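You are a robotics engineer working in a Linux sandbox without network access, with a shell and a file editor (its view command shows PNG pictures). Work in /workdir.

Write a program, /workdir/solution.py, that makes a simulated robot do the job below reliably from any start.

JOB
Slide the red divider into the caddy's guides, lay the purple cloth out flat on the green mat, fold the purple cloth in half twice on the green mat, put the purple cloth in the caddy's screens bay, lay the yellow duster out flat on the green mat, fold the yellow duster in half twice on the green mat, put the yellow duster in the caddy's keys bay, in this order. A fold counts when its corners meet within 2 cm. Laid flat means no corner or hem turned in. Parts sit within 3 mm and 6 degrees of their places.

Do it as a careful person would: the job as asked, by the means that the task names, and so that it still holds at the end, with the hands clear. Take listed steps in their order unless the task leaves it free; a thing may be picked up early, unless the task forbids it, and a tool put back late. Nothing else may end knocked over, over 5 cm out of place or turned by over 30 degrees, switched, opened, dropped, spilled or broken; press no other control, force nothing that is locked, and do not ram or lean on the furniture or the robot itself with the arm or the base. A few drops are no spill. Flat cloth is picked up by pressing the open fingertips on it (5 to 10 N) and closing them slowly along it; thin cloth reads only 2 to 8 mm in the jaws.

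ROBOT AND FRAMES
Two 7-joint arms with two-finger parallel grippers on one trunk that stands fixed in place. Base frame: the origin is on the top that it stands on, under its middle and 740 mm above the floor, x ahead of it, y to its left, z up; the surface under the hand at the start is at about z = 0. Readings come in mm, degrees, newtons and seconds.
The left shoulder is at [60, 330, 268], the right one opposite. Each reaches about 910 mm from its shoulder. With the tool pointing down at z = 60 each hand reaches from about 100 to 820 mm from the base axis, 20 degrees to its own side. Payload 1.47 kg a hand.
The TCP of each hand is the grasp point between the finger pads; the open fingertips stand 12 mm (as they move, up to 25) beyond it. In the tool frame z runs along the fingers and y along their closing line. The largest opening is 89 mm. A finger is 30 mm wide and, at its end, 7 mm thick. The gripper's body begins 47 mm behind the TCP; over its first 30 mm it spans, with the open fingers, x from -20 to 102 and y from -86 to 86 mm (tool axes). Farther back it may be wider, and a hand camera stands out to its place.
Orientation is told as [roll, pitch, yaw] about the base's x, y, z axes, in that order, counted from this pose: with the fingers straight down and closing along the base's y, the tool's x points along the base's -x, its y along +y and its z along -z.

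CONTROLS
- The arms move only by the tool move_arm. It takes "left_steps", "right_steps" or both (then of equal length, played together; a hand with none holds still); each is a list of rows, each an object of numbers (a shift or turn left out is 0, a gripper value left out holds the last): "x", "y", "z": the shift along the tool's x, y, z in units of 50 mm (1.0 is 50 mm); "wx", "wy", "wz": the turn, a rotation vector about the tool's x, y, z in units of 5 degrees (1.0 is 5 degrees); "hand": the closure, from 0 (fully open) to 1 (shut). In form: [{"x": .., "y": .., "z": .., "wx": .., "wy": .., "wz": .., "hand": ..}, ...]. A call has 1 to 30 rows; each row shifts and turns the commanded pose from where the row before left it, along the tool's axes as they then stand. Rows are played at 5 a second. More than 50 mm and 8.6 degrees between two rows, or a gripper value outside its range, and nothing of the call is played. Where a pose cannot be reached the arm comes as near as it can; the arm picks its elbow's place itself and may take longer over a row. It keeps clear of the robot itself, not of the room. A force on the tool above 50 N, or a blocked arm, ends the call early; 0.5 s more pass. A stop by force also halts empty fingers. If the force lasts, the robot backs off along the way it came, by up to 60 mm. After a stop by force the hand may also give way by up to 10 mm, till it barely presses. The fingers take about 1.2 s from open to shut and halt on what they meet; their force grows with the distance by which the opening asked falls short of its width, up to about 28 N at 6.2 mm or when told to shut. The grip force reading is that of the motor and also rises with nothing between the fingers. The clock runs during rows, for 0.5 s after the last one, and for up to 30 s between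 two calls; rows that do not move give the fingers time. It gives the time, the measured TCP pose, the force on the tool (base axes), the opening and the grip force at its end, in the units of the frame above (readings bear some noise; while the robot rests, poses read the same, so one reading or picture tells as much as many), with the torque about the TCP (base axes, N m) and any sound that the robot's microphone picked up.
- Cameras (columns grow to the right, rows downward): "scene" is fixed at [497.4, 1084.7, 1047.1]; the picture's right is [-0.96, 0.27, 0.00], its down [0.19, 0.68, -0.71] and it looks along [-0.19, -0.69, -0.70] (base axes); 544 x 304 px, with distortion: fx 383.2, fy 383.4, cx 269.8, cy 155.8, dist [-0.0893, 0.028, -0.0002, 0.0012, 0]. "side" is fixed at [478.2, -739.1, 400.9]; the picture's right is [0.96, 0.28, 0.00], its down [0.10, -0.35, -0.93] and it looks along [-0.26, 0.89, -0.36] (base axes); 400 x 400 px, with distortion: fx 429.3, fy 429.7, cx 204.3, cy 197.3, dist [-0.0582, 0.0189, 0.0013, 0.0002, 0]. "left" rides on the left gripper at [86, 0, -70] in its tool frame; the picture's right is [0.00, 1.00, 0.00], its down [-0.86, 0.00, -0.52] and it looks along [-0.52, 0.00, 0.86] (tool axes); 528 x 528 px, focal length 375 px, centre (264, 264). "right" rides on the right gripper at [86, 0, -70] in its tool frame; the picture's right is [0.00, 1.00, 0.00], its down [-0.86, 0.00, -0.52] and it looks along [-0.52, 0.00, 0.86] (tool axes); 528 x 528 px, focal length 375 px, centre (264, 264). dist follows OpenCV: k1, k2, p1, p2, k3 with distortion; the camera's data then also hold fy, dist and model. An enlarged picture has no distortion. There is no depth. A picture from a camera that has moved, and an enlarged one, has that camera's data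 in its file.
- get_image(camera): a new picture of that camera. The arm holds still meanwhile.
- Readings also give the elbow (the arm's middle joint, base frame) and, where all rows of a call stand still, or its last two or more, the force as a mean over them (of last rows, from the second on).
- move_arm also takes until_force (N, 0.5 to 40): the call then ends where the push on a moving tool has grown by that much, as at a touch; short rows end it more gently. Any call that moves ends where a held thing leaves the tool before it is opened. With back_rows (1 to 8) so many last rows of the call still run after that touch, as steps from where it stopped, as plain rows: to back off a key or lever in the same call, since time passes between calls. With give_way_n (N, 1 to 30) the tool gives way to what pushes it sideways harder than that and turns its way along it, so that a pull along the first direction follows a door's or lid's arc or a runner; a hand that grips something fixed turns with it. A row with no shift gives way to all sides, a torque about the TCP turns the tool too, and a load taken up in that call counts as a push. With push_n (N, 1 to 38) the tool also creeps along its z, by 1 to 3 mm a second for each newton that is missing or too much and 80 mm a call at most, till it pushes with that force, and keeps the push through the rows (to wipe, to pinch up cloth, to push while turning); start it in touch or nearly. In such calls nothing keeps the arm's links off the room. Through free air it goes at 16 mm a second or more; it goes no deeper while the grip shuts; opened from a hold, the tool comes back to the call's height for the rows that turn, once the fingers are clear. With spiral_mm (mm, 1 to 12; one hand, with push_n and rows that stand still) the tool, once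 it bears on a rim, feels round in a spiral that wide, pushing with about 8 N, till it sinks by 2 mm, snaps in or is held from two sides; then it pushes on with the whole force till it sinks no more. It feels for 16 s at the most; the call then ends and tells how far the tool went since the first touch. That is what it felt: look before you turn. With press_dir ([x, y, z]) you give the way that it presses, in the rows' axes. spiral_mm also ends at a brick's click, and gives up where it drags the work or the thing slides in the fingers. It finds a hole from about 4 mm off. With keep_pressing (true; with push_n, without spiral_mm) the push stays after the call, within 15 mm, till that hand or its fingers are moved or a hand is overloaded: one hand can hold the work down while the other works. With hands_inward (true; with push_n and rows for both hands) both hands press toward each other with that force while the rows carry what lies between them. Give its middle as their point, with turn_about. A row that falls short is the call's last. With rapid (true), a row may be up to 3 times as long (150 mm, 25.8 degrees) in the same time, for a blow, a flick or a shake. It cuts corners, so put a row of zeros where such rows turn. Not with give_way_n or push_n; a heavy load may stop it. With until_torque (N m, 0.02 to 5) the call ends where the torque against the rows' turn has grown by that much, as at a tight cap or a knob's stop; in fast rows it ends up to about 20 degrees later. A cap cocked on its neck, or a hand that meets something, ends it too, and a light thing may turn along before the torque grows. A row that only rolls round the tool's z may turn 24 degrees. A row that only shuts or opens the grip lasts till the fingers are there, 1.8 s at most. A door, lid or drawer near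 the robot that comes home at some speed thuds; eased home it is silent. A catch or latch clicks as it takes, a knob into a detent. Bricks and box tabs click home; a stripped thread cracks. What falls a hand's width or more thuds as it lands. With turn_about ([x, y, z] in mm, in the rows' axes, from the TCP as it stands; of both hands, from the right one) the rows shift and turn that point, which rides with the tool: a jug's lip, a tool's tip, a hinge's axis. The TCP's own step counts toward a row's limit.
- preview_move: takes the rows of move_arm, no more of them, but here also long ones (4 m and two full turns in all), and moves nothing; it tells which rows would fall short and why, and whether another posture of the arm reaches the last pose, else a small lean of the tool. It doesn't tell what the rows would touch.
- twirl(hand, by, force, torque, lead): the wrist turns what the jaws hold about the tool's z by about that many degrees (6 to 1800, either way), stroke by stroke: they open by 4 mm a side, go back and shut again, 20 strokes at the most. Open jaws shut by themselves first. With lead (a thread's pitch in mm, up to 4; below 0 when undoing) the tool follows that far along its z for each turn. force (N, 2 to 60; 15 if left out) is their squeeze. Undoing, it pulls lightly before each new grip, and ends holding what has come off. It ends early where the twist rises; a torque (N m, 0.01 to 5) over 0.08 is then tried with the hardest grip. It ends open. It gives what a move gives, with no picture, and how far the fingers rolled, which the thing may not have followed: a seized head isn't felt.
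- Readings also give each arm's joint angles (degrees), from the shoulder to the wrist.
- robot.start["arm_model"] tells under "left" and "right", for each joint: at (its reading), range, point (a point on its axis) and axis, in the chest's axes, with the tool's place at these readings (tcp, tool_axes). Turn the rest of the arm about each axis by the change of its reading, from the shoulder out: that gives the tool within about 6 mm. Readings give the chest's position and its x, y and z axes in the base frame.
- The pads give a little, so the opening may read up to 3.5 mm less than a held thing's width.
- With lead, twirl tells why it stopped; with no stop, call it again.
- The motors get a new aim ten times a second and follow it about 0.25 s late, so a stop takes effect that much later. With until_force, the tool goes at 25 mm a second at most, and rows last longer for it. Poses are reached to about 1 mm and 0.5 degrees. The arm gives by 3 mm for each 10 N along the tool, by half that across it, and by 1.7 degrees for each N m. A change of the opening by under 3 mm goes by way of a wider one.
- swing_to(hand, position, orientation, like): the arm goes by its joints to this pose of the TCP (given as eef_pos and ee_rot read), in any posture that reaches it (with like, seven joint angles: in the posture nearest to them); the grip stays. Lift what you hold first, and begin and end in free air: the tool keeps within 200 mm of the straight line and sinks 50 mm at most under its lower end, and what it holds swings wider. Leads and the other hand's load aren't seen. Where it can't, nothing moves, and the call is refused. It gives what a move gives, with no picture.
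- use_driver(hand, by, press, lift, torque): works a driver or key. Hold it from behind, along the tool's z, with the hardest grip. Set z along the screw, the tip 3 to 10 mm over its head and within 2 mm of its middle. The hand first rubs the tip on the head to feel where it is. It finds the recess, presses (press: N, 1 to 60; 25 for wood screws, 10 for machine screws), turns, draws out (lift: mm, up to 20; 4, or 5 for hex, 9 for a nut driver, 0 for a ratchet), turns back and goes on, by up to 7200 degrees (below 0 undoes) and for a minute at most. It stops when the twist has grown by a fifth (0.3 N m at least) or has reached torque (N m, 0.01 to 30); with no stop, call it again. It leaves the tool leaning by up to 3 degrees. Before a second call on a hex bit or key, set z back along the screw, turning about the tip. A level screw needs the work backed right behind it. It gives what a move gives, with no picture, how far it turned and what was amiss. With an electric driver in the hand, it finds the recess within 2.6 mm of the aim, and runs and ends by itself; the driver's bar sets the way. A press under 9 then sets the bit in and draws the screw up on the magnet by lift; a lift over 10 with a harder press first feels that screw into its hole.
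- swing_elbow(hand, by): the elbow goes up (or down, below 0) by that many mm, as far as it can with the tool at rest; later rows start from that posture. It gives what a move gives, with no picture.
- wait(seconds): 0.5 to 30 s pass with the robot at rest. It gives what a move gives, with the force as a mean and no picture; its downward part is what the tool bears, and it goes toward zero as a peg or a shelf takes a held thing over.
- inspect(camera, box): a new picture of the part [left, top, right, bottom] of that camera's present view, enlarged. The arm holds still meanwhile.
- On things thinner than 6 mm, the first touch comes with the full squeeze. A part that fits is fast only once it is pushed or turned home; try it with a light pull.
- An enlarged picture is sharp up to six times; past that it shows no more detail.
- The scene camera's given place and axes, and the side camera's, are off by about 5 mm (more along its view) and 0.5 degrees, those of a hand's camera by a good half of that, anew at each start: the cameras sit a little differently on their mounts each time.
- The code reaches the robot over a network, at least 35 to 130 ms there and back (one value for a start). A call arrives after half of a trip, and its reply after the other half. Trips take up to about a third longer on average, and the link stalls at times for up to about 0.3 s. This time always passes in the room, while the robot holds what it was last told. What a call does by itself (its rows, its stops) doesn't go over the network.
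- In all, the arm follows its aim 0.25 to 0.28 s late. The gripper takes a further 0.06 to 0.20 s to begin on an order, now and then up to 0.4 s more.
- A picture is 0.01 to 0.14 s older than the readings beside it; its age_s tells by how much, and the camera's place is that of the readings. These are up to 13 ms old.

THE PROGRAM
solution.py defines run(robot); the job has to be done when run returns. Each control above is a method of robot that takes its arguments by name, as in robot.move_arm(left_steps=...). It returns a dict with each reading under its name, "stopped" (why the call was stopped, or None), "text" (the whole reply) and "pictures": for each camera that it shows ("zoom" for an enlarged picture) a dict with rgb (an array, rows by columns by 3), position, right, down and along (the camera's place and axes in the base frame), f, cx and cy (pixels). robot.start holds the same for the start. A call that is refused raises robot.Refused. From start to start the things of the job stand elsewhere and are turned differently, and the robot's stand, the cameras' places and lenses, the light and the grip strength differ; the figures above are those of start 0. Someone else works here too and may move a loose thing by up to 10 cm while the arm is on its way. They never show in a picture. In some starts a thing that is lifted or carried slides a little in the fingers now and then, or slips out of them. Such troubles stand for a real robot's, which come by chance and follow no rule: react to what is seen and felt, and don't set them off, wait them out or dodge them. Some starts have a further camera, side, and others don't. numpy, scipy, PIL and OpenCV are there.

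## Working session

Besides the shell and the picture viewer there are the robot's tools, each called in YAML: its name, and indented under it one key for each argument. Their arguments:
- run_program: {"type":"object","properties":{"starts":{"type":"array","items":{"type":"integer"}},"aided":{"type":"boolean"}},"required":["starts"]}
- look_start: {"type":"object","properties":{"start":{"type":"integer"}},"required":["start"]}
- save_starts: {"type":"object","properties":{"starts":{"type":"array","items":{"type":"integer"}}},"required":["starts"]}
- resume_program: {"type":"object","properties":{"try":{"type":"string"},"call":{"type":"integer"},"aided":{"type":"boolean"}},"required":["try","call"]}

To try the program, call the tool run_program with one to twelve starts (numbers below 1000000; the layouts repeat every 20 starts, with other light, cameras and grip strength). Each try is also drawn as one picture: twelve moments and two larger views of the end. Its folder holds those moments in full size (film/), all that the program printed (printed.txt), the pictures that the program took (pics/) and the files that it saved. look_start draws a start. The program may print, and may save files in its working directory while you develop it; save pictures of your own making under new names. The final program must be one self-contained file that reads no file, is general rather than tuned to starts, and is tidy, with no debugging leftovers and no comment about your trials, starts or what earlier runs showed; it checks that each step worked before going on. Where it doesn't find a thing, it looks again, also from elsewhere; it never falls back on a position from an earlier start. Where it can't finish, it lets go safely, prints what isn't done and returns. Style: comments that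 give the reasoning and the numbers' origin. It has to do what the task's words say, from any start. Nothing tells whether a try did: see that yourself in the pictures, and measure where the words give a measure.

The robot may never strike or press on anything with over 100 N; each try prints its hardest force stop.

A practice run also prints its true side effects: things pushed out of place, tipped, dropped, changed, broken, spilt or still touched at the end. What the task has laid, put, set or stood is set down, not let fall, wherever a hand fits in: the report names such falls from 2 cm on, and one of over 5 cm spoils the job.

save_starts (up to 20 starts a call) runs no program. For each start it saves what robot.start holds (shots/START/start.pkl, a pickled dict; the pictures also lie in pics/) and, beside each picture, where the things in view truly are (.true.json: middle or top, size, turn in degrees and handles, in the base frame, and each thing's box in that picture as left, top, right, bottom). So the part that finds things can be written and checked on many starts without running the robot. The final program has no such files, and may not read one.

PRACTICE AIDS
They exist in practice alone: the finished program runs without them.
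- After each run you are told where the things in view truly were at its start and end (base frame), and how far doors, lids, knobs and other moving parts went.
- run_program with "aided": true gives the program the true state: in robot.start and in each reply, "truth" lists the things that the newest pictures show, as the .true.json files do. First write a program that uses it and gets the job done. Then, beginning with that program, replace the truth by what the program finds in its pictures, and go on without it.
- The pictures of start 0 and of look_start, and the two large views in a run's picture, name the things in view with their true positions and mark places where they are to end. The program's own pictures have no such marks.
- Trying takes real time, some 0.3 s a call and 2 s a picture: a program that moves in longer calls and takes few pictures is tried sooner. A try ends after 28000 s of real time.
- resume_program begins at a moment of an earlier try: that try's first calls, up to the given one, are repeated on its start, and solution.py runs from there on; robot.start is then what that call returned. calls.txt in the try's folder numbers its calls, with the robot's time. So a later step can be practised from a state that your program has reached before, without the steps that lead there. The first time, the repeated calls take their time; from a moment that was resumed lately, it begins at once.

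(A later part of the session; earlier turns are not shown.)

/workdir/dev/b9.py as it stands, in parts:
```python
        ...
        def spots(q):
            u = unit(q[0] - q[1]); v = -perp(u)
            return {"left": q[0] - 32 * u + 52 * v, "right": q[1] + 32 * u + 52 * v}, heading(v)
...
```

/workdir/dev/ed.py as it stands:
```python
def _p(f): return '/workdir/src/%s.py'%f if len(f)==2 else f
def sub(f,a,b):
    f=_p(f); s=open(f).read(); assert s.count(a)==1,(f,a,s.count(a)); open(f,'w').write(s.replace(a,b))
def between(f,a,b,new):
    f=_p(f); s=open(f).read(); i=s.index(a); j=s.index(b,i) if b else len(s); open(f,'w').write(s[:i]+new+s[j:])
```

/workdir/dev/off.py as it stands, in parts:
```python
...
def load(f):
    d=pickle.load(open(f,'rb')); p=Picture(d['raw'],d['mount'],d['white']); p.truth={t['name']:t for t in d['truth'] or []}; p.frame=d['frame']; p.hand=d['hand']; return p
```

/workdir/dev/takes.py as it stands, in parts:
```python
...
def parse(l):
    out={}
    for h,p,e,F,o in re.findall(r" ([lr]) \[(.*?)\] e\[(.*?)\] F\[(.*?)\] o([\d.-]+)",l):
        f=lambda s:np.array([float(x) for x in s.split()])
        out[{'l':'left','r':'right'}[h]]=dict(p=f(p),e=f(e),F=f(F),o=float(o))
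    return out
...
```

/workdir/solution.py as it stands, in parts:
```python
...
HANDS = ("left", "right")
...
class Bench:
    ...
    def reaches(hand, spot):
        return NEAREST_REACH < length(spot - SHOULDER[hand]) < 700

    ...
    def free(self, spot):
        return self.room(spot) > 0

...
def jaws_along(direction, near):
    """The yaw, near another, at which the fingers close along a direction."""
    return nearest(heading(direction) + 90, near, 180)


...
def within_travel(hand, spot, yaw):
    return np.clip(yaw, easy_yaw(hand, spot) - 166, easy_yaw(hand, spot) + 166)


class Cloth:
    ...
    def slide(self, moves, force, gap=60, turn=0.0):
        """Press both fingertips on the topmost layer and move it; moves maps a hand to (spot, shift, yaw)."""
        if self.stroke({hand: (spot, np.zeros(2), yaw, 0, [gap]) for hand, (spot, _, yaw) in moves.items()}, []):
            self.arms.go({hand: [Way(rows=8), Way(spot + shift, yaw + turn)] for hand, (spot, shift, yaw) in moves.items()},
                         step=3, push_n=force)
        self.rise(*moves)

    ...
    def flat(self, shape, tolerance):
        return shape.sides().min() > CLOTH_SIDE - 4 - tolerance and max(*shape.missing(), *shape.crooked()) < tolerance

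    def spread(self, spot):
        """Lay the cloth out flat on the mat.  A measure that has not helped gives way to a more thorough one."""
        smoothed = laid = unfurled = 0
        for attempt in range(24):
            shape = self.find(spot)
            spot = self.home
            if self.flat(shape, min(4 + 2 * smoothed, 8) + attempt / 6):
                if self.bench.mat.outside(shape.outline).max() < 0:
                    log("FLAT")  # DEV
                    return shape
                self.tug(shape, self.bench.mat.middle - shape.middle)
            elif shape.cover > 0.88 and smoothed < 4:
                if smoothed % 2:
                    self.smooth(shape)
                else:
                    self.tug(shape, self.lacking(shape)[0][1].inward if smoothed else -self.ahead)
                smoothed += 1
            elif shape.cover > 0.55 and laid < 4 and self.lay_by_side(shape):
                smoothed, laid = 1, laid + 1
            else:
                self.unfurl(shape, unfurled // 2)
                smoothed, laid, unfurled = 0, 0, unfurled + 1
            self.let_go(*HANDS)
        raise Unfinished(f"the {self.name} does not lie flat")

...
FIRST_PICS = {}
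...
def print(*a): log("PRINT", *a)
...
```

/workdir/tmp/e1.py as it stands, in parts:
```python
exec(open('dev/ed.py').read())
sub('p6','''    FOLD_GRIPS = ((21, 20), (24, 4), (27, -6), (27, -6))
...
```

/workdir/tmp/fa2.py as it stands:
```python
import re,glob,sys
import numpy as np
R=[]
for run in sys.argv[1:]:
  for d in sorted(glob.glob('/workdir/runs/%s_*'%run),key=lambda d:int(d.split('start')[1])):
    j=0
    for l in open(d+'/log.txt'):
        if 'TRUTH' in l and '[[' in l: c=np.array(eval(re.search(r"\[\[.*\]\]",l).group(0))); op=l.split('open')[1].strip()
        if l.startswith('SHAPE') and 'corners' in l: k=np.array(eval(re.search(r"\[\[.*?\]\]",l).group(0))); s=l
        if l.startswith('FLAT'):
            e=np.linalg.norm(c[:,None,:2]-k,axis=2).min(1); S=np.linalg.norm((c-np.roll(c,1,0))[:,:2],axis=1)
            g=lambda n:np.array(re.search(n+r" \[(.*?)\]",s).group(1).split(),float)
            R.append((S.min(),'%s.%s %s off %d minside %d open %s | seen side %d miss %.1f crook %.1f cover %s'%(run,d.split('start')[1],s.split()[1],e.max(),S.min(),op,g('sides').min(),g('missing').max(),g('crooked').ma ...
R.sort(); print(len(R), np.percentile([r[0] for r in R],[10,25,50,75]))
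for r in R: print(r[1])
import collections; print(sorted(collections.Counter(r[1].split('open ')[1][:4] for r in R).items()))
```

```bash
cd /workdir && python3 tmp/fa2.py 069 071 073 074 075 | awk '/seen/{m=$16>$18?$16:$18; print m, $1,$4,$6,$8,$10}' | sort -rn | head -30 | paste - - 
```

```text
9.6 073.45 14 248 0.98 12.0	9.6 069.29 10 240 0.96 17.0
9.5 073.45 15 218 0.93 16.0	9.4 073.51 13 237 0.96 18.0
8.8 071.43 15 237 0.97 16.0	8.6 071.37 20 227 0.95 15.0
8.5 074.7 13 245 0.97 14.0	8.4 073.52 7 252 0.99 7.0
8.4 073.45 15 234 0.97 20.0	7.9 071.32 12 243 0.96 15.0
7.8 071.39 13 241 0.97 15.0	7.7 073.51 10 242 0.97 14.0
7.7 071.38 8 245 0.98 12.0	7.5 073.55 14 235 0.95 21.0
7.4 071.32 10 245 0.98 14.0	7.4 069.30 12 239 0.97 14.0
7.3 074.11 8 248 0.98 10.0	7.3 073.47 12 244 0.98 13.0
7.1 074.9 16 227 0.95 13.0	7.0 071.42 13 242 0.96 15.0
6.8 073.44 10 238 0.97 13.0	6.8 071.40 10 236 0.95 15.0
6.8 069.27 10 240 0.97 14.0	6.7 073.55 8 248 0.97 17.0
6.7 073.51 7 248 0.98 14.0	6.7 073.48 7 246 0.98 16.0
6.6 073.46 7 245 0.98 8.0	6.5 069.31 6 247 0.97 14.0
6.5 069.31 11 240 0.98 14.0	6.4 074.0 10 239 0.96 14.0
```

```bash
cd /workdir && cat > tmp/e2.py <<'EOF'
exec(open('dev/ed.py').read())
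sub('p6','''            if self.flat(shape, min(4 + 2 * smoothed, 8) + attempt / 6):
''','''            # Blur alone rounds a corner by 3 mm; one that is turned in lacks over 8 mm.
            if self.flat(shape, min(4 + 2 * smoothed, 6.5) + attempt / 6):
''')
EOF
python3 tmp/e2.py; cat > dev/clean.sh <<'EOF'
#!/bin/bash
cd /workdir
cat src/p*.py | grep -v '# DEV' > solution.py
python3 dev/lint.py | grep -v 'attr?' | head -20
python3 -c "import ast;ast.parse(open('/workdir/solution.py').read())"
grep -nE '\b(log|tlog|keep|log_move|CALLS|FIRST_PICS|truth|open)\(' solution.py | head
awk 'length>140{n++} END{print n" lines over 140"}' solution.py
wc solution.py
EOF
chmod +x dev/clean.sh; dev/clean.sh; cat dev/b15.py | head -30; cat dev/build.sh; python3 - <<'EOF'
import re
s=open('/workdir/solution.py').read()
print([m.start() for m in re.finditer(r'\n{4,}',s)])
for m in re.finditer(r'\n(\n*)# -----',s): print(len(m.group(1)),end=' ')
EOF
```

```text
unused ['run']
3 lines over 140
 1451  9434 77072 solution.py
def dev_run(robot):
    job(robot)
#!/bin/bash
cd /workdir; cat src/p*.py dev/wrap.py dev/$1.py > solution.py; python3 -c "import ast;ast.parse(open('solution.py').read())"; date
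python3 dev/lint.py
[]
2 2 2 2 2 1 2 1 1 
```

```bash
cd /workdir && sed -i "s|^python3 dev/lint.py|python3 -c \"import re;s=open('solution.py').read();open('solution.py','w').write(re.sub(r'\\\\n+# ---',r'\\\\n\\\\n\\\\n# ---',s))\"\npython3 dev/lint.py|" dev/clean.sh && cat dev/clean.sh && dev/clean.sh && awk 'length>140{print NR": "$0}' solution.py; cat dev/wrap.py; python3 -m pyflakes solution.py 2>&1 | head
```

```text
#!/bin/bash
cd /workdir
cat src/p*.py | grep -v '# DEV' > solution.py
python3 -c "import re;s=open('solution.py').read();open('solution.py','w').write(re.sub(r'\n+# ---',r'\n\n\n# ---',s))"
python3 dev/lint.py | grep -v 'attr?' | head -20
python3 -c "import ast;ast.parse(open('/workdir/solution.py').read())"
grep -nE '\b(log|tlog|keep|log_move|CALLS|FIRST_PICS|truth|open)\(' solution.py | head
awk 'length>140{n++} END{print n" lines over 140"}' solution.py
wc solution.py
unused ['run']
3 lines over 140
 1454  9434 77075 solution.py
1177:             insets = {hand: next((inset for inset in range(self.INSET, 60, 6) if self.bench.reaches(hand, shape.hem(*end, inset).place + 10 * normal)), 60)
1183:                     and all(yaw == within_travel(hand, hem.place, yaw) and self.bench.free(hem.place) for hand, (hem, yaw) in grips.items())):
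1320:             self.slide({hand: (spots[hand] + over[hand] / 2 * down, 74 * twist * along - over[hand] * down, jaws_along(down, self.apart[hand]))

# ---- DEV wrapper
import time, pickle, builtins
np.set_printoptions(precision=1, suppress=True, linewidth=220)
_log = open("log.txt", "w"); _T0 = time.time(); _n = [0]; LAST = {}; CALLS = [0]
FIRST_PICS = {}
def log(*a):
    builtins.print(*[("%.1f" % x if isinstance(x, float) and abs(x) > 2 else "%.2f" % x if isinstance(x, float) else x) for x in a], file=_log); _log.flush()
def print(*a): log("PRINT", *a)
def log_move(A, steps, goals, options):
    r = A.reply
    log("  mv#%d" % CALLS[0], len(next(iter(steps.values()))), "t=%.1f T=%d" % (r["t"], time.time() - _T0), *["%s %s e%s F%s o%s" % (h[0], A.measured(h), A.measured(h)[:3] - goals[h][:3], np.array(r.get(h + "_mean force", r[h + "_contact_force"])), r[h + "_opening"]) for h in goals], options or "", ("STOP " + r["stopped"][:150]) if r["stopped"] else "", ("SHORT " + r["text"][:400].replace("\n", " | ") + str([r[h + "_joint angles"] for h in goals])) if not options and max(length(A.measured(h)[:3] - goals[h][:3]) for h in goals) > 12 else "", *[(k, v) for k, v in r.items() if "short" in k or "sound" in k or "heard" in k])
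def keep(hand, raw, eyes):
    pickle.dump(dict(hand=hand, raw=raw, mount=eyes.mount[hand], white=eyes.white[hand], truth=LAST.get("truth"), frame=eyes.arms.frame(hand)), open("k%03d.pkl" % CALLS[0], "wb"))
def truth(name):
    return LAST.get("all", {}).get(name)
def tlog(name):
    t = next((x for x in LAST.get("truth") or [] if x["name"].startswith(name)), None)
    if t and "own_corners" in t: log("   TRUTH k%03d" % CALLS[0], np.array(t["own_corners"]).astype(int).tolist(), "open", t["lies_open"], "top", t["top_z"])
    elif t: log("   TRUTH k%03d" % CALLS[0], t["centre"], t["yaw"], t.get("tilt"))
    return t
class Proxy:
    def __init__(self, robot):
        self._r = robot; self.start = dict(robot.start); self.Refused = robot.Refused; self._note(robot.start)
        self.start["pictures"] = dict(self.start["pictures"])
        self.resumed = robot.start.get("t", 1) > 0
        if "t" not in self.start: self.start = dict(robot.wait(seconds=0.5), pictures={})
        for h in HANDS:
            if h not in self.start["pictures"]: self.start["pictures"][h] = self.get_image(camera=h)["pictures"][h]
            FIRST_PICS[h] = self.start["pictures"][h]
    def _note(self, r):
        if r.get("truth") and r.get("pictures"):
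            LAST["truth"] = r["truth"]; LAST.setdefault("all", {}).update({x["name"]: x for x in r["truth"]})
    def __getattr__(self, name):
        def call(**kw):
            r = getattr(self._r, name)(**kw); CALLS[0] += 1; self._note(r); return r
        return call
LAYOUT = [[342.8, 519.5],[428.2, 476.9],[342.8, 509.7],[392.3, 506.8],[375.0, 519.6],[385.7, 511.6],[422.2, 481.9],[372.7, 483.8],[454.0, 471.3],[418.1, 439.2],[309.3, 476.6],[396.0, 482.5],[354.7, 452.3],[372.1, 516.8],[299.9, 387.1],[368.6, 491.9],[364.2, 527.2],[388.9, 509.4],[394.5, 505.0],[387.1, 510.8]]
def layout(robot):
    return int(np.argmin(np.linalg.norm(np.array(LAYOUT) - robot.start["left_eef_pos"][:2], axis=1)))
job = run
def run(robot):
    import traceback
    try: dev_run(Proxy(robot))
    except Exception: log("EXC", traceback.format_exc())
    log("END real", time.time() - _T0)
python3.13: No module named pyflakes
```

```bash
cd /workdir && python3 - <<'EOF'
import pickle,glob
print([sorted(k[0]+k[1] for k in pickle.load(open(f,'rb'))['pictures']) for f in glob.glob('shots/*/start.pkl')][:40:3])
exec(open('dev/ed.py').read())
sub('p6','''            insets = {hand: next((inset for inset in range(self.INSET, 60, 6) if self.bench.reaches(hand, shape.hem(*end, inset).place + 10 * normal)), 60)
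''','''            insets = {hand: next((inset for inset in range(self.INSET, 60, 6)
                                  if self.bench.reaches(hand, shape.hem(*end, inset).place + 10 * normal)), 60)
''')
sub('p6','''                    and all(yaw == within_travel(hand, hem.place, yaw) and self.bench.free(hem.place) for hand, (hem, yaw) in grips.items())):
''','''                    and all(yaw == within_travel(hand, hem.place, yaw) and self.bench.free(hem.place)
                            for hand, (hem, yaw) in grips.items())):
''')
sub('p6','''            self.slide({hand: (spots[hand] + over[hand] / 2 * down, 74 * twist * along - over[hand] * down, jaws_along(down, self.apart[hand]))
                        for hand in HANDS}, 4.5, turn=np.degrees(twist))
''','''            self.slide({hand: (spots[hand] + over[hand] / 2 * down, 74 * twist * along - over[hand] * down,
                               jaws_along(down, self.apart[hand])) for hand in HANDS}, 4.5, turn=np.degrees(twist))
''')
EOF
dev/clean.sh; cp solution.py old/clean076.py
```

```text
[['le', 'ri', 'sc', 'si'], ['le', 'ri', 'sc', 'si'], ['le', 'ri', 'sc', 'si'], ['le', 'ri', 'sc', 'si'], ['le', 'ri', 'sc', 'si'], ['le', 'ri', 'sc', 'si'], ['le', 'ri', 'sc', 'si']]
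unused ['run']
 lines over 140
 1456  9434 77144 solution.py
```

run_program:
  starts: [56,57,58,59,60,61,62,63,64,65,66,67]
  aided: false

```text
start 56: the program ran to its end; ended at 715 s after 292 calls; force stops 1, the hardest at 50 N; side effects: none; picture: runs/076_start56/film.png
truly, at the start (base frame, mm): red divider middle [293.0, -24.0, 34.0], turned 4.0 degrees; purple cloth middle [248.0, 497.0, 20.0], its own corners [[263.0, 506.0, 1.0], [242.0, 410.0, 1.0], [242.0, 420.0, 2.0], [193.0, 580.0, 1.0]], 21% lying open; green mat top [320.0, 190.0, 2.0], turned 90.0 degrees; caddy's screens bay top [240.0, -165.0, 4.0], turned -90.0 degrees; yellow duster middle [456.0, 494.0, 20.0], its own corners [[497.0, 484.0, 1.0], [463.0, 382.0, 1.0], [393.0, 466.0, 38.0], [493.0, 584.0, 1.0]], 28% lying open; caddy's keys bay top [420.0, -165.0, 4.0], turned -90.0 degrees; divider stand middle [293.0, -24.0, 11.0], turned 4.0 degrees; cleaning caddy middle [330.0, -165.0, 23.0], turned -90.0 degrees
truly, at the end (base frame, mm): red divider middle [331.0, -164.0, 33.0], turned 90.0 degrees; purple cloth middle [232.0, -160.0, 8.0], its own corners [[161.0, -121.0, 5.0], [167.0, -115.0, 6.0], [160.0, -116.0, 16.0], [165.0, -120.0, 5.0]], 25% lying open; green mat top [320.0, 190.0, 2.0], turned 90.0 degrees; caddy's screens bay top [240.0, -165.0, 4.0], turned -90.0 degrees; yellow duster middle [417.0, -164.0, 7.0], its own corners [[355.0, -108.0, 9.0], [359.0, -109.0, 5.0], [352.0, -108.0, 18.0], [353.0, -106.0, 16.0]], 26% lying open; caddy's keys bay top [420.0, -165.0, 4.0], turned -90.0 degrees; cleaning caddy middle [330.0, -165.0, 23.0], turned -90.0 degrees; divider stand middle [293.0, -24.0, 11.0], turned 4.0 degrees;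 lead plug middle [260.0, -408.0, 7.0], turned 0.0 degrees; lead plug middle [296.0, -428.0, 7.0], turned 0.0 degrees; lead plug middle [188.0, -398.0, 7.0], turned 0.0 degrees; lead plug middle [224.0, -448.0, 7.0], turned 0.0 degrees

start 57: the program ran to its end; ended at 664 s after 279 calls; force stops 1, the hardest at 50 N; side effects: none; picture: runs/076_start57/film.png
truly, at the start (base frame, mm): red divider middle [323.0, -24.0, 34.0], turned -1.0 degrees; purple cloth middle [248.0, 497.0, 20.0], its own corners [[263.0, 506.0, 1.0], [242.0, 410.0, 1.0], [242.0, 420.0, 2.0], [193.0, 580.0, 1.0]], 21% lying open; green mat top [320.0, 190.0, 2.0], turned 90.0 degrees; caddy's screens bay top [240.0, -165.0, 4.0], turned -90.0 degrees; yellow duster middle [456.0, 494.0, 20.0], its own corners [[497.0, 484.0, 1.0], [463.0, 382.0, 1.0], [393.0, 466.0, 38.0], [493.0, 584.0, 1.0]], 28% lying open; caddy's keys bay top [420.0, -165.0, 4.0], turned -90.0 degrees; divider stand middle [323.0, -24.0, 11.0], turned -1.0 degrees; cleaning caddy middle [330.0, -165.0, 23.0], turned -90.0 degrees
truly, at the end (base frame, mm): red divider middle [329.0, -164.0, 33.0], turned 90.0 degrees; purple cloth middle [237.0, -161.0, 7.0], its own corners [[173.0, -104.0, 5.0], [173.0, -104.0, 14.0], [163.0, -116.0, 13.0], [174.0, -111.0, 5.0]], 27% lying open; green mat top [320.0, 190.0, 2.0], turned 90.0 degrees; caddy's screens bay top [240.0, -165.0, 4.0], turned -90.0 degrees; yellow duster middle [414.0, -164.0, 8.0], its own corners [[348.0, -111.0, 5.0], [348.0, -128.0, 5.0], [350.0, -105.0, 18.0], [350.0, -100.0, 12.0]], 26% lying open; caddy's keys bay top [420.0, -165.0, 4.0], turned -90.0 degrees; cleaning caddy middle [330.0, -165.0, 23.0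], turned -90.0 degrees; divider stand middle [323.0, -25.0, 11.0], turned -1.0 degrees; lead plug middle [260.0, -408.0, 7.0], turned 0.0 degrees; lead plug middle [296.0, -428.0, 7.0], turned 0.0 degrees; lead plug middle [188.0, -398.0, 7.0], turned 0.0 degrees; lead plug middle [224.0, -448.0, 7.0], turned 0.0 degrees

start 58: the program ran to its end; ended at 738 s after 314 calls; force stops 0; side effects: none; picture: runs/076_start58/film.png
truly, at the start (base frame, mm): red divider middle [259.0, -27.0, 34.0], turned 0.0 degrees; purple cloth middle [249.0, 497.0, 20.0], its own corners [[263.0, 506.0, 1.0], [242.0, 410.0, 1.0], [243.0, 420.0, 2.0], [193.0, 580.0, 1.0]], 21% lying open; green mat top [320.0, 190.0, 2.0], turned 90.0 degrees; caddy's screens bay top [240.0, -165.0, 4.0], turned -90.0 degrees; yellow duster middle [456.0, 494.0, 20.0], its own corners [[497.0, 484.0, 1.0], [463.0, 382.0, 1.0], [393.0, 466.0, 38.0], [493.0, 584.0, 1.0]], 28% lying open; caddy's keys bay top [420.0, -165.0, 4.0], turned -90.0 degrees; divider stand middle [259.0, -27.0, 11.0], turned 0.0 degrees; cleaning caddy middle [330.0, -165.0, 23.0], turned -90.0 degrees
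truly, at the end (base frame, mm): red divider middle [331.0, -165.0, 33.0], turned 91.0 degrees; purple cloth middle [238.0, -160.0, 7.0], its own corners [[175.0, -102.0, 5.0], [175.0, -99.0, 14.0], [176.0, -100.0, 16.0], [179.0, -108.0, 5.0]], 26% lying open; green mat top [320.0, 190.0, 2.0], turned 90.0 degrees; caddy's screens bay top [241.0, -166.0, 4.0], turned -90.0 degrees; yellow duster middle [417.0, -168.0, 8.0], its own corners [[354.0, -110.0, 6.0], [353.0, -123.0, 5.0], [349.0, -119.0, 20.0], [350.0, -109.0, 12.0]], 26% lying open; caddy's keys bay top [421.0, -165.0, 4.0], turned -90.0 degrees; cleaning caddy middle [331.0, -165.0, 23.0], turned -90.0 degrees; divider stand middle [259.0, -28.0, 11.0], turned 1.0 degrees; lead plug middle [260.0, -408.0, 7.0], turned 0.0 degrees; lead plug middle [296.0, -428.0, 7.0], turned 0.0 degrees; lead plug middle [188.0, -398.0, 7.0], turned 0.0 degrees; lead plug middle [224.0, -448.0, 7.0], turned 0.0 degrees

start 59: the program ran to its end; ended at 1849 s after 770 calls; force stops 1, the hardest at 50 N; side effects: none; picture: runs/076_start59/film.png
truly, at the start (base frame, mm): red divider middle [247.0, -29.0, 34.0], turned 1.0 degrees; purple cloth middle [249.0, 497.0, 20.0], its own corners [[263.0, 506.0, 1.0], [242.0, 410.0, 1.0], [243.0, 420.0, 2.0], [193.0, 580.0, 1.0]], 21% lying open; green mat top [320.0, 190.0, 2.0], turned 90.0 degrees; caddy's screens bay top [240.0, -165.0, 4.0], turned -90.0 degrees; yellow duster middle [456.0, 494.0, 20.0], its own corners [[497.0, 484.0, 1.0], [463.0, 382.0, 1.0], [393.0, 466.0, 38.0], [493.0, 584.0, 1.0]], 28% lying open; caddy's keys bay top [420.0, -165.0, 4.0], turned -90.0 degrees; cleaning caddy middle [330.0, -165.0, 23.0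], turned -90.0 degrees; divider stand middle [247.0, -29.0, 11.0], turned 1.0 degrees
truly, at the end (base frame, mm): red divider middle [329.0, -165.0, 33.0], turned 90.0 degrees; purple cloth middle [240.0, -158.0, 8.0], its own corners [[180.0, -97.0, 15.0], [175.0, -105.0, 9.0], [176.0, -102.0, 9.0], [179.0, -99.0, 9.0]], 26% lying open; green mat top [320.0, 190.0, 2.0], turned 90.0 degrees; caddy's screens bay top [239.0, -165.0, 4.0], turned -90.0 degrees; yellow duster middle [413.0, -161.0, 7.0], its own corners [[352.0, -103.0, 9.0], [355.0, -109.0, 5.0], [348.0, -115.0, 23.0], [346.0, -104.0, 14.0]], 26% lying open; caddy's keys bay top [419.0, -165.0, 4.0], turned -90.0 degrees; cleaning caddy middle [329.0, -165.0, 23.0], turned -90.0 degrees; divider stand middle [247.0, -31.0, 11.0], turned 1.0 degrees; lead plug middle [260.0, -408.0, 7.0], turned 0.0 degrees; lead plug middle [296.0, -428.0, 7.0], turned 0.0 degrees; lead plug middle [188.0, -398.0, 7.0], turned 0.0 degrees

start 60: the program ran to its end; ended at 705 s after 336 calls; force stops 0; side effects: none; picture: runs/076_start60/film.png
truly, at the start (base frame, mm): red divider middle [303.0, -27.0, 34.0], turned -1.0 degrees; purple cloth middle [249.0, 497.0, 20.0], its own corners [[263.0, 506.0, 1.0], [242.0, 410.0, 1.0], [243.0, 420.0, 2.0], [193.0, 580.0, 1.0]], 21% lying open; green mat top [320.0, 190.0, 2.0], turned 90.0 degrees; caddy's screens bay top [240.0, -165.0, 4.0], turned -90.0 degrees; yellow duster middle [456.0, 494.0, 20.0], its own corners [[497.0, 484.0, 1.0], [463.0, 382.0, 1.0], [393.0, 466.0, 38.0], [493.0, 584.0, 1.0]], 28% lying open; caddy's keys bay top [420.0, -165.0, 4.0], turned -90.0 degrees; divider stand middle [303.0, -27.0, 11.0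], turned -1.0 degrees; cleaning caddy middle [330.0, -165.0, 23.0], turned -90.0 degrees
truly, at the end (base frame, mm): red divider middle [329.0, -163.0, 33.0], turned 90.0 degrees; purple cloth middle [239.0, -163.0, 7.0], its own corners [[175.0, -101.0, 5.0], [185.0, -98.0, 14.0], [182.0, -110.0, 14.0], [175.0, -106.0, 5.0]], 26% lying open; green mat top [320.0, 190.0, 2.0], turned 90.0 degrees; caddy's screens bay top [239.0, -164.0, 4.0], turned -90.0 degrees; yellow duster middle [413.0, -172.0, 8.0], its own corners [[343.0, -119.0, 8.0], [344.0, -125.0, 5.0], [349.0, -121.0, 16.0], [348.0, -119.0, 12.0]], 26% lying open; caddy's keys bay top [419.0, -164.0, 4.0], turned -90.0 degrees; cleaning caddy middle [329.0, -164.0, 23.0], turned -90.0 degrees; divider stand middle [303.0, -27.0, 11.0], turned -1.0 degrees; lead plug middle [260.0, -408.0, 7.0], turned 0.0 degrees; lead plug middle [296.0, -428.0, 7.0], turned 0.0 degrees; lead plug middle [188.0, -398.0, 7.0], turned 0.0 degrees; lead plug middle [224.0, -448.0, 7.0], turned 0.0 degrees

start 61: the program ran to its end; ended at 682 s after 293 calls; force stops 0; side effects: none; picture: runs/076_start61/film.png
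truly, at the start (base frame, mm): red divider middle [203.0, -25.0, 34.0], turned -8.0 degrees; purple cloth middle [248.0, 497.0, 20.0], its own corners [[263.0, 506.0, 1.0], [242.0, 410.0, 1.0], [242.0, 420.0, 2.0], [193.0, 580.0, 1.0]], 21% lying open; green mat top [320.0, 190.0, 2.0], turned 90.0 degrees; caddy's screens bay top [240.0, -165.0, 4.0], turned -90.0 degrees; yellow duster middle [456.0, 494.0, 20.0], its own corners [[497.0, 484.0, 1.0], [463.0, 382.0, 1.0], [393.0, 466.0, 38.0], [493.0, 584.0, 1.0]], 28% lying open; caddy's keys bay top [420.0, -165.0, 4.0], turned -90.0 degrees; divider stand middle [203.0, -25.0, 11.0], turned -8.0 degrees; cleaning caddy middle [330.0, -165.0, 23.0], turned -90.0 degrees
truly, at the end (base frame, mm): red divider middle [330.0, -164.0, 33.0], turned 90.0 degrees; purple cloth middle [238.0, -176.0, 7.0], its own corners [[175.0, -124.0, 6.0], [174.0, -115.0, 15.0], [176.0, -117.0, 17.0], [177.0, -125.0, 5.0]], 25% lying open; green mat top [320.0, 190.0, 2.0], turned 90.0 degrees; caddy's screens bay top [240.0, -165.0, 4.0], turned -90.0 degrees; yellow duster middle [415.0, -160.0, 7.0], its own corners [[353.0, -102.0, 9.0], [356.0, -106.0, 5.0], [350.0, -108.0, 20.0], [353.0, -102.0, 17.0]], 27% lying open; caddy's keys bay top [420.0, -165.0, 4.0], turned -90.0 degrees; cleaning caddy middle [330.0, -165.0, 23.0], turned -90.0 degrees; divider stand middle [203.0, -25.0, 11.0], turned -8.0 degrees; lead plug middle [260.0, -408.0, 7.0], turned 0.0 degrees; lead plug middle [296.0, -428.0, 7.0], turned 0.0 degrees; lead plug middle [188.0, -398.0, 7.0], turned 0.0 degrees; lead plug middle [224.0, -448.0, 7.0], turned 0.0 degrees

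start 62: the program ran to its end; ended at 906 s after 395 calls; force stops 0; side effects: none; picture: runs/076_start62/film.png
truly, at the start (base frame, mm): red divider middle [270.0, -32.0, 34.0], turned -4.0 degrees; purple cloth middle [249.0, 497.0, 20.0], its own corners [[263.0, 506.0, 1.0], [242.0, 410.0, 1.0], [243.0, 420.0, 2.0], [193.0, 580.0, 1.0]], 21% lying open; green mat top [320.0, 190.0, 2.0], turned 90.0 degrees; caddy's screens bay top [240.0, -165.0, 4.0], turned -90.0 degrees; yellow duster middle [456.0, 494.0, 20.0], its own corners [[497.0, 484.0, 1.0], [463.0, 382.0, 1.0], [393.0, 466.0, 38.0], [493.0, 584.0, 1.0]], 28% lying open; caddy's keys bay top [420.0, -165.0, 4.0], turned -90.0 degrees; divider stand middle [270.0, -32.0, 11.0], turned -4.0 degrees; cleaning caddy middle [330.0, -165.0, 23.0], turned -90.0 degrees
truly, at the end (base frame, mm): red divider middle [328.0, -164.0, 33.0], turned 90.0 degrees; purple cloth middle [240.0, -158.0, 7.0], its own corners [[178.0, -105.0, 22.0], [178.0, -98.0, 13.0], [181.0, -99.0, 13.0], [184.0, -103.0, 6.0]], 26% lying open; green mat top [320.0, 190.0, 2.0], turned 90.0 degrees; caddy's screens bay top [239.0, -164.0, 4.0], turned -90.0 degrees; yellow duster middle [419.0, -162.0, 7.0], its own corners [[357.0, -103.0, 7.0], [360.0, -108.0, 5.0], [361.0, -99.0, 11.0], [361.0, -98.0, 10.0]], 26% lying open; caddy's keys bay top [419.0, -163.0, 4.0], turned -90.0 degrees; cleaning caddy middle [329.0, -163.0, 23.0], turned -90.0 degrees; divider stand middle [270.0, -32.0, 11.0], turned -4.0 degrees; lead plug middle [260.0, -408.0, 7.0], turned 0.0 degrees; lead plug middle [296.0, -428.0, 7.0], turned 0.0 degrees; lead plug middle [188.0, -398.0, 7.0], turned 0.0 degrees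; lead plug middle [224.0, -448.0, 7.0], turned 0.0 degrees; lead plug middle [152.0, -458.0, 7.0], turned 0.0 degrees

start 63: the program ran to its end; ended at 751 s after 318 calls; force stops 0; side effects: none; picture: runs/076_start63/film.png
truly, at the start (base frame, mm): red divider middle [307.0, -29.0, 34.0], turned 1.0 degrees; purple cloth middle [248.0, 497.0, 20.0], its own corners [[263.0, 506.0, 1.0], [242.0, 410.0, 1.0], [242.0, 420.0, 2.0], [193.0, 580.0, 1.0]], 21% lying open; green mat top [320.0, 190.0, 2.0], turned 90.0 degrees; caddy's screens bay top [240.0, -165.0, 4.0], turned -90.0 degrees; yellow duster middle [456.0, 494.0, 20.0], its own corners [[497.0, 484.0, 1.0], [463.0, 382.0, 1.0], [393.0, 466.0, 38.0], [493.0, 584.0, 1.0]], 28% lying open; caddy's keys bay top [420.0, -165.0, 4.0], turned -90.0 degrees; divider stand middle [307.0, -29.0, 11.0], turned 1.0 degrees; cleaning caddy middle [330.0, -165.0, 23.0], turned -90.0 degrees
truly, at the end (base frame, mm): red divider middle [330.0, -165.0, 33.0], turned 90.0 degrees; purple cloth middle [236.0, -171.0, 8.0], its own corners [[175.0, -113.0, 6.0], [172.0, -113.0, 10.0], [172.0, -116.0, 12.0], [178.0, -117.0, 5.0]], 24% lying open; green mat top [320.0, 190.0, 2.0], turned 90.0 degrees; caddy's screens bay top [240.0, -165.0, 4.0], turned -90.0 degrees; yellow duster middle [428.0, -166.0, 10.0], its own corners [[377.0, -97.0, 8.0], [368.0, -111.0, 5.0], [378.0, -99.0, 15.0], [382.0, -97.0, 8.0]], 24% lying open; caddy's keys bay top [420.0, -165.0, 4.0], turned -90.0 degrees; cleaning caddy middle [330.0, -165.0, 23.0], turned -90.0 degrees; divider stand middle [307.0, -29.0, 11.0], turned 1.0 degrees; lead plug middle [260.0, -408.0, 7.0], turned 0.0 degrees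; lead plug middle [296.0, -428.0, 7.0], turned 0.0 degrees; lead plug middle [188.0, -398.0, 7.0], turned 0.0 degrees; lead plug middle [224.0, -448.0, 7.0], turned 0.0 degrees

start 64: the program ran to its end; ended at 658 s after 278 calls; force stops 0; side effects: none; picture: runs/076_start64/film.png
truly, at the start (base frame, mm): red divider middle [227.0, -31.0, 34.0], turned 3.0 degrees; purple cloth middle [248.0, 497.0, 20.0], its own corners [[263.0, 506.0, 1.0], [242.0, 410.0, 1.0], [242.0, 420.0, 2.0], [193.0, 580.0, 1.0]], 21% lying open; green mat top [320.0, 190.0, 2.0], turned 90.0 degrees; caddy's screens bay top [240.0, -165.0, 4.0], turned -90.0 degrees; yellow duster middle [456.0, 494.0, 20.0], its own corners [[497.0, 484.0, 1.0], [463.0, 382.0, 1.0], [393.0, 466.0, 38.0], [493.0, 584.0, 1.0]], 28% lying open; caddy's keys bay top [420.0, -165.0, 4.0], turned -90.0 degrees; cleaning caddy middle [330.0, -165.0, 23.0], turned -90.0 degrees; divider stand middle [227.0, -31.0, 11.0], turned 3.0 degrees
truly, at the end (base frame, mm): red divider middle [328.0, -165.0, 33.0], turned 90.0 degrees; purple cloth middle [238.0, -166.0, 8.0], its own corners [[182.0, -98.0, 6.0], [172.0, -111.0, 9.0], [171.0, -113.0, 15.0], [181.0, -113.0, 5.0]], 26% lying open; green mat top [320.0, 190.0, 2.0], turned 90.0 degrees; caddy's screens bay top [239.0, -165.0, 4.0], turned -90.0 degrees; yellow duster middle [415.0, -175.0, 8.0], its own corners [[350.0, -115.0, 10.0], [354.0, -117.0, 5.0], [362.0, -121.0, 22.0], [362.0, -114.0, 17.0]], 25% lying open; caddy's keys bay top [419.0, -165.0, 4.0], turned -90.0 degrees; cleaning caddy middle [329.0, -165.0, 23.0], turned -90.0 degrees; divider stand middle [227.0, -31.0, 11.0], turned 3.0 degrees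; lead plug middle [260.0, -408.0, 7.0], turned 0.0 degrees; lead plug middle [296.0, -428.0, 7.0], turned 0.0 degrees; lead plug middle [188.0, -398.0, 7.0], turned 0.0 degrees; lead plug middle [224.0, -448.0, 7.0], turned 0.0 degrees

start 65: the program ran to its end; ended at 1587 s after 666 calls; force stops 0; side effects: none; picture: runs/076_start65/film.png
truly, at the start (base frame, mm): red divider middle [286.0, -30.0, 34.0], turned -1.0 degrees; purple cloth middle [249.0, 497.0, 20.0], its own corners [[263.0, 506.0, 1.0], [242.0, 410.0, 1.0], [243.0, 420.0, 2.0], [193.0, 580.0, 1.0]], 21% lying open; green mat top [320.0, 190.0, 2.0], turned 90.0 degrees; caddy's screens bay top [240.0, -165.0, 4.0], turned -90.0 degrees; yellow duster middle [456.0, 494.0, 20.0], its own corners [[497.0, 484.0, 1.0], [463.0, 382.0, 1.0], [393.0, 466.0, 38.0], [493.0, 584.0, 1.0]], 28% lying open; caddy's keys bay top [420.0, -165.0, 4.0], turned -90.0 degrees; divider stand middle [286.0, -30.0, 11.0], turned -1.0 degrees; cleaning caddy middle [330.0, -165.0, 23.0], turned -90.0 degrees
truly, at the end (base frame, mm): red divider middle [330.0, -165.0, 33.0], turned 90.0 degrees; purple cloth middle [243.0, -164.0, 8.0], its own corners [[186.0, -101.0, 5.0], [184.0, -100.0, 13.0], [181.0, -103.0, 13.0], [185.0, -109.0, 5.0]], 25% lying open; green mat top [320.0, 190.0, 2.0], turned 90.0 degrees; caddy's screens bay top [240.0, -165.0, 4.0], turned -90.0 degrees; yellow duster middle [424.0, -167.0, 8.0], its own corners [[364.0, -106.0, 5.0], [382.0, -108.0, 12.0], [369.0, -104.0, 15.0], [368.0, -108.0, 13.0]], 25% lying open; caddy's keys bay top [420.0, -165.0, 4.0], turned -90.0 degrees; cleaning caddy middle [330.0, -165.0, 23.0], turned -90.0 degrees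; divider stand middle [286.0, -30.0, 11.0], turned -1.0 degrees; lead plug middle [260.0, -408.0, 7.0], turned 0.0 degrees; lead plug middle [296.0, -428.0, 7.0], turned 0.0 degrees; lead plug middle [188.0, -398.0, 7.0], turned 0.0 degrees; lead plug middle [224.0, -448.0, 7.0], turned 0.0 degrees

start 66: the program ran to its end; ended at 1639 s after 676 calls; force stops 1, the hardest at 56 N; side effects: none; picture: runs/076_start66/film.png
truly, at the start (base frame, mm): red divider middle [260.0, -25.0, 34.0], turned -7.0 degrees; purple cloth middle [249.0, 497.0, 20.0], its own corners [[263.0, 506.0, 1.0], [242.0, 410.0, 1.0], [243.0, 420.0, 2.0], [193.0, 580.0, 1.0]], 21% lying open; green mat top [320.0, 190.0, 2.0], turned 90.0 degrees; caddy's screens bay top [240.0, -165.0, 4.0], turned -90.0 degrees; yellow duster middle [456.0, 494.0, 20.0], its own corners [[497.0, 484.0, 1.0], [463.0, 382.0, 1.0], [393.0, 466.0, 38.0], [493.0, 584.0, 1.0]], 28% lying open; caddy's keys bay top [420.0, -165.0, 4.0], turned -90.0 degrees; divider stand middle [260.0, -25.0, 11.0], turned -7.0 degrees; cleaning caddy middle [330.0, -165.0, 23.0], turned -90.0 degrees
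truly, at the end (base frame, mm): red divider middle [330.0, -163.0, 33.0], turned 90.0 degrees; purple cloth middle [236.0, -165.0, 9.0], its own corners [[168.0, -118.0, 9.0], [166.0, -122.0, 9.0], [162.0, -112.0, 5.0], [175.0, -120.0, 18.0]], 25% lying open; green mat top [320.0, 190.0, 2.0], turned 90.0 degrees; caddy's screens bay top [240.0, -164.0, 4.0], turned -90.0 degrees; yellow duster middle [418.0, -164.0, 7.0], its own corners [[357.0, -103.0, 8.0], [361.0, -107.0, 6.0], [349.0, -119.0, 19.0], [356.0, -104.0, 17.0]], 26% lying open; caddy's keys bay top [420.0, -163.0, 4.0], turned -90.0 degrees; cleaning caddy middle [330.0, -164.0, 23.0], turned -90.0 degrees; divider stand middle [260.0, -29.0, 11.0], turned -7.0 degrees; lead plug middle [260.0, -408.0, 7.0], turned 0.0 degrees; lead plug middle [296.0, -428.0, 7.0], turned 0.0 degrees; lead plug middle [188.0, -398.0, 7.0], turned 0.0 degrees; lead plug middle [224.0, -448.0, 7.0], turned 0.0 degrees

start 67: the program ran to its end; ended at 1164 s after 469 calls; force stops 0; side effects: none; picture: runs/076_start67/film.png
truly, at the start (base frame, mm): red divider middle [314.0, -27.0, 34.0], turned -2.0 degrees; purple cloth middle [248.0, 497.0, 20.0], its own corners [[263.0, 506.0, 1.0], [242.0, 410.0, 1.0], [242.0, 420.0, 2.0], [193.0, 580.0, 1.0]], 21% lying open; green mat top [320.0, 190.0, 2.0], turned 90.0 degrees; caddy's screens bay top [240.0, -165.0, 4.0], turned -90.0 degrees; yellow duster middle [456.0, 494.0, 20.0], its own corners [[497.0, 484.0, 1.0], [463.0, 382.0, 1.0], [393.0, 466.0, 38.0], [493.0, 584.0, 1.0]], 28% lying open; caddy's keys bay top [420.0, -165.0, 4.0], turned -90.0 degrees; divider stand middle [314.0, -27.0, 11.0], turned -2.0 degrees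; cleaning caddy middle [330.0, -165.0, 23.0], turned -90.0 degrees
truly, at the end (base frame, mm): red divider middle [331.0, -165.0, 33.0], turned 90.0 degrees; purple cloth middle [236.0, -174.0, 9.0], its own corners [[177.0, -114.0, 17.0], [163.0, -137.0, 5.0], [167.0, -117.0, 9.0], [177.0, -112.0, 13.0]], 27% lying open; green mat top [320.0, 190.0, 2.0], turned 90.0 degrees; caddy's screens bay top [240.0, -165.0, 4.0], turned -90.0 degrees; yellow duster middle [418.0, -164.0, 7.0], its own corners [[355.0, -105.0, 9.0], [358.0, -109.0, 5.0], [354.0, -111.0, 21.0], [355.0, -104.0, 15.0]], 26% lying open; caddy's keys bay top [420.0, -165.0, 4.0], turned -90.0 degrees; cleaning caddy middle [330.0, -165.0, 23.0], turned -90.0 degrees; divider stand middle [314.0, -26.0, 11.0], turned -1.0 degrees; lead plug middle [260.0, -408.0, 7.0], turned 0.0 degrees; lead plug middle [296.0, -428.0, 7.0], turned 0.0 degrees; lead plug middle [188.0, -398.0, 7.0], turned 0.0 degrees; lead plug middle [224.0, -448.0, 7.0], turned 0.0 degrees
```

```bash
cd /workdir; ls runs/076_start57 runs/076_start57/pics | head -30; cat runs/076_start*/printed.txt | head; head -5 runs/076_start57/calls.txt; cat > dev/end.py <<'EOF'
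import numpy as np,sys,json
from scipy.spatial.distance import pdist
def show(D):
    for s,(p,y) in D.items():
        out=[]
        for c in (p,y):
            c=np.array(c,float); out.append("3D %4.1f plan %4.1f frommean %4.1f"%(pdist(c).max(),pdist(c[:,:2]).max(),np.linalg.norm(c-c.mean(0),axis=1).max()))
        print(s,' | '.join(out))
EOF
cat > tmp/r76.py <<'EOF'
exec(open('dev/end.py').read())
show({56:([[161,-121,5],[167,-115,6],[160,-116,16],[165,-120,5]],[[355,-108,9],[359,-109,5],[352,-108,18],[353,-106,16]]),
57:([[173,-104,5],[173,-104,14],[163,-116,13],[174,-111,5]],[[348,-111,5],[348,-128,5],[350,-105,18],[350,-100,12]]),
58:([[175,-102,5],[175,-99,14],[176,-100,16],[179,-108,5]],[[354,-110,6],[353,-123,5],[349,-119,20],[350,-109,12]]),
59:([[180,-97,15],[175,-105,9],[176,-102,9],[179,-99,9]],[[352,-103,9],[355,-109,5],[348,-115,23],[346,-104,14]]),
60:([[175,-101,5],[185,-98,14],[182,-110,14],[175,-106,5]],[[343,-119,8],[344,-125,5],[349,-121,16],[348,-119,12]]),
61:([[175,-124,6],[174,-115,15],[176,-117,17],[177,-125,5]],[[353,-102,9],[356,-106,5],[350,-108,20],[353,-102,17]]),
62:([[178,-105,22],[178,-98,13],[181,-99,13],[184,-103,6]],[[357,-103,7],[360,-108,5],[361,-99,11],[361,-98,10]]),
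63:([[175,-113,6],[172,-113,10],[172,-116,12],[178,-117,5]],[[377,-97,8],[368,-111,5],[378,-99,15],[382,-97,8]]),
64:([[182,-98,6],[172,-111,9],[171,-113,15],[181,-113,5]],[[350,-115,10],[354,-117,5],[362,-121,22],[362,-114,17]]),
65:([[186,-101,5],[184,-100,13],[181,-103,13],[185,-109,5]],[[364,-106,5],[382,-108,12],[369,-104,15],[368,-108,13]]),
66:([[168,-118,9],[166,-122,9],[162,-112,5],[175,-120,18]],[[357,-103,8],[361,-107,6],[349,-119,19],[356,-104,17]]),
67:([[177,-114,17],[163,-137,5],[167,-117,9],[177,-112,13]],[[355,-105,9],[358,-109,5],[354,-111,21],[355,-104,15]])})
EOF
python3 tmp/r76.py; grep -n -i -E "force|stop" runs/076_start57/calls.txt | head
```

```text
runs/076_start57:
calls.txt
film
film.png
pics
printed.txt
solution.py

runs/076_start57/pics:
000_left.json
000_left.png
000_right.json
000_right.png
000_scene.json
000_scene.png
000_side.json
000_side.png
005_left.json
005_left.png
007_left.json
007_left.png
010_left.json
010_left.png
012_left.json
012_left.png
015_left.json
015_left.png
019_right.json
019_right.png
022_right.json
1 5.1 s move_arm
2 11.3 s move_arm
3 11.4 s get_image
4 15.6 s move_arm
5 15.7 s get_image
56 3D 12.7 plan  8.5 frommean  8.9 | 3D 14.8 plan  7.1 frommean  8.3
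57 3D 17.5 plan 15.6 frommean 11.3 | 3D 28.9 plan 28.1 frommean 17.7
58 3D 13.9 plan  9.8 frommean  8.1 | 3D 17.4 plan 14.3 frommean 10.3
59 3D 11.2 plan  9.4 frommean  6.4 | 3D 20.2 plan 12.6 frommean 12.8
60 3D 15.7 plan 12.8 frommean  9.3 | 3D 12.7 plan  7.2 frommean  6.9
61 3D 14.5 plan 10.4 frommean  7.6 | 3D 16.3 plan  6.7 frommean  8.6
62 3D 17.2 plan  7.8 frommean  9.6 | 3D 11.2 plan 10.0 frommean  6.8
63 3D  9.3 plan  7.2 frommean  5.4 | 3D 20.0 plan 19.8 frommean 13.6
64 3D 20.7 plan 18.6 frommean 12.4 | 3D 19.2 plan 13.4 frommean 10.7
65 3D 12.1 plan  9.1 frommean  7.1 | 3D 19.4 plan 18.1 frommean 11.4
66 3D 20.0 plan 15.3 frommean 10.8 | 3D 21.4 plan 17.9 frommean 14.3
67 3D 29.7 plan 28.7 frommean 19.7 | 3D 16.6 plan  7.1 frommean  9.4
```

```bash
cd /workdir && grep -h "STOP" runs/07[1345]_*/log.txt | grep -v -E "until_force" | sed 's/.*STOP//' | cut -c1-70 | sed 's/[0-9]\+/N/g' | sort | uniq -c | sort -rn | head; grep -B3 -h -E "STOP.*(force on|above|N on)" runs/07[1345]_*/log.txt | grep -v until_force | cut -c1-260 | head -30; cat runs/076_start57/pics/022_right.json
```

```text
     16  stopped in row N (right hand): the held thing left the tool; the comm
      7  stopped in row N (right hand): the held thing left the tool; the com
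      5  stopped in row N (left hand): the held thing left the tool; the comma
      4  stopped in row N (right hand): the force on the tool passed its limit
      4  stopped in row N (left hand): the force on the tool passed its limit 
      3  stopped in row N (left hand): the arm was blocked (arm near the robot
      3  stopped in row N (left hand): the arm was blocked (arm near the robo
      2  stopped in row N (left hand): the force on the tool passed its limit
      1  stopped in row N (right hand): the arm was blocked (arm near the rob
      1  stopped in row N (left hand): the held thing left the tool; the comm
SIGHT [ 329.7 -164.9] [-0.6 86.3]
  mv#40 3 t=71.4 T=67 r [ 330.5 -164.9  118.1  -89.5   -0.    -0. ] e[ 0.8  0.  -0.4] F[ 0.   0.7 -0.9] o11.6   
  mv#41 2 t=72.3 T=68 r [ 329.4 -165.2  118.   -90.    -0.    -0. ] e[-0.3 -0.3 -0.1] F[-0.2 -0.5  0.2] o11.6   
PROBE 0.00 0.00 5.2
--
  mv#70 3 t=143.0 T=197 r [ 343.7   73.3   37.7 -273.3   -0.1   -0.2] e[-0.6  0.5 -3.1] F[0.1 0.6 0.3] o2.6   
TAKE 33 {'right': 2.6}
  mv#71 12 t=146.0 T=206 l [391.5 300.5 323.2 -90.3  -0.1   0.3] e[ 0.6 -1.1  3.2] F[ 0.   0.  -0.2] o1.7 r [ 391.    30.3  320.4 -270.    -0.    -0.1] e[ 0.  -1.4  0.4] F[ 0.1  0.3 -0.2] o2.6   
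--
  mv#87 3 t=190.7 T=303 r [ 416.7  180.2   36.2 -224.     1.2    1.6] e[-0.1 -0.5 -3.7] F[ 0.7 -0.6  0. ] o2.1   
TAKE 26.0 {'right': 2.1}
  mv#88 13 t=193.9 T=312 l [351.1 269.6 321.2 -90.    0.   -0.2] e[0.2 1.4 1.2] F[-0.2  0.  -0.4] o1.7 r [ 350.2   65.3  319.8 -269.7   -0.     0.1] e[-0.8  0.3 -0.2] F[-0.6  0.1 -0.8] o2.1   
SPAN 214.1 1.70 2.1
  mv#90 23 t=200.6 T=332 l [ 351.   275.2  320.2 -195.    -0.1    0. ] e[0.1 0.5 0.2] F[-0.4 -0.2 -0.7] o1.7 r [ 352.1   58.1  321.  -269.9   -0.     0.1] e[ 1.1 -0.5  1. ] F[ 0.5  0.2 -0.8] o2.1   
--
  mv#138 3 t=298.8 T=459 l [ 449.   263.1   37.1 -175.9   -0.     1.6] e[ 0.7 -1.6 -2.7] F[1.1 0.2 0.3] o1.5 r [ 239.8  248.3   35.2 -176.2   -0.3    2. ] e[-0.3 -0.3 -4.5] F[ 0.  -0.3 -0.4] o2.1   
TAKE 28.0 {'left': 1.5, 'right': 2.1}
  mv#139 15 t=302.3 T=468 l [350.8 270.  319.8 -90.3  -0.   -0.1] e[-0.1  0.  -0.2] F[-0.1  0.3 -0.3] o1.5 r [349.   62.3 320.9 -90.3   0.    0.1] e[-2.  -1.   0.9] F[-0.5 -0.3 -0.2] o2.1   
--
  mv#172 3 t=390.1 T=622 l [347.9 274.4  38.  -90.6   0.1  -0. ] e[ 0.6 -0.  -2.5] F[-0.9 -1.  -0.5] o2.1 r [ 348.3   63.8   35.3 -269.6   -0.2   -0. ] e[-0.3 -0.1 -4.9] F[-0.3  0.3 -0.7] o1.9   
TAKE 25 {'left': 2.1, 'right': 1.9}
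  mv#173 11 t=392.9 T=631 l [347.9 274.3 171.  -90.5  -0.   -0. ] e[ 0.  -0.1  0. ] F[-0.1  0.2  0.6] o2.1 r [ 348.1   63.9  171.7 -269.6   -0.2   -0. ] e[-0.2  0.1  0.7] F[-0.2  0.3 -0.9] o1.9   
--
  mv#260 3 t=587.4 T=1099 r [ 348.3   58.2   36.1 -275.7    0.2   -0.1] e[-0.5 -1.  -2.6] F[-0.4 -0.3  0.3] o2.3   
TAKE 33 {'right': 2.3}
  mv#261 12 t=590.4 T=1110 l [392.5 308.4 320.3 -90.    0.   -0.1] e[ 1.6 -1.   0.3] F[1.2 0.1 0.2] o2.1 r [ 391.4   23.2  319.4 -270.2    0.1   -0. ] e[ 0.4 -0.6 -0.6] F[ 0.5 -0.4 -0.3] o2.3   
--
  mv#277 3 t=636.1 T=1261 r [ 407.1  175.7   35.  -225.6    1.8    1.5] e[ 0.1 -0.5 -4.7] F[-0.4  0.6 -0.3] o1.9   
TAKE 26.0 {'right': 1.9}
  mv#278 13 t=639.3 T=1273 l [351.1 267.5 321.  -90.1  -0.   -0.1] e[0.2 0.3 1. ] F[ 0.   0.4 -0.4] o2.1 r [ 351.3   67.4  320.6 -270.     0.     0.2] e[0.3 1.4 0.6] F[-0.3  1.2  0.4] o1.9   
{"position": [317.6, 189.1, 291.0], "right": [0.4036, -0.9149, 0.0001], "down": [-0.9138, -0.4031, -0.0503], "along": [0.0461, 0.0203, -0.9987], "f": 374.8, "cx": 264.0, "cy": 264.0, "age_s": 0.033}
```

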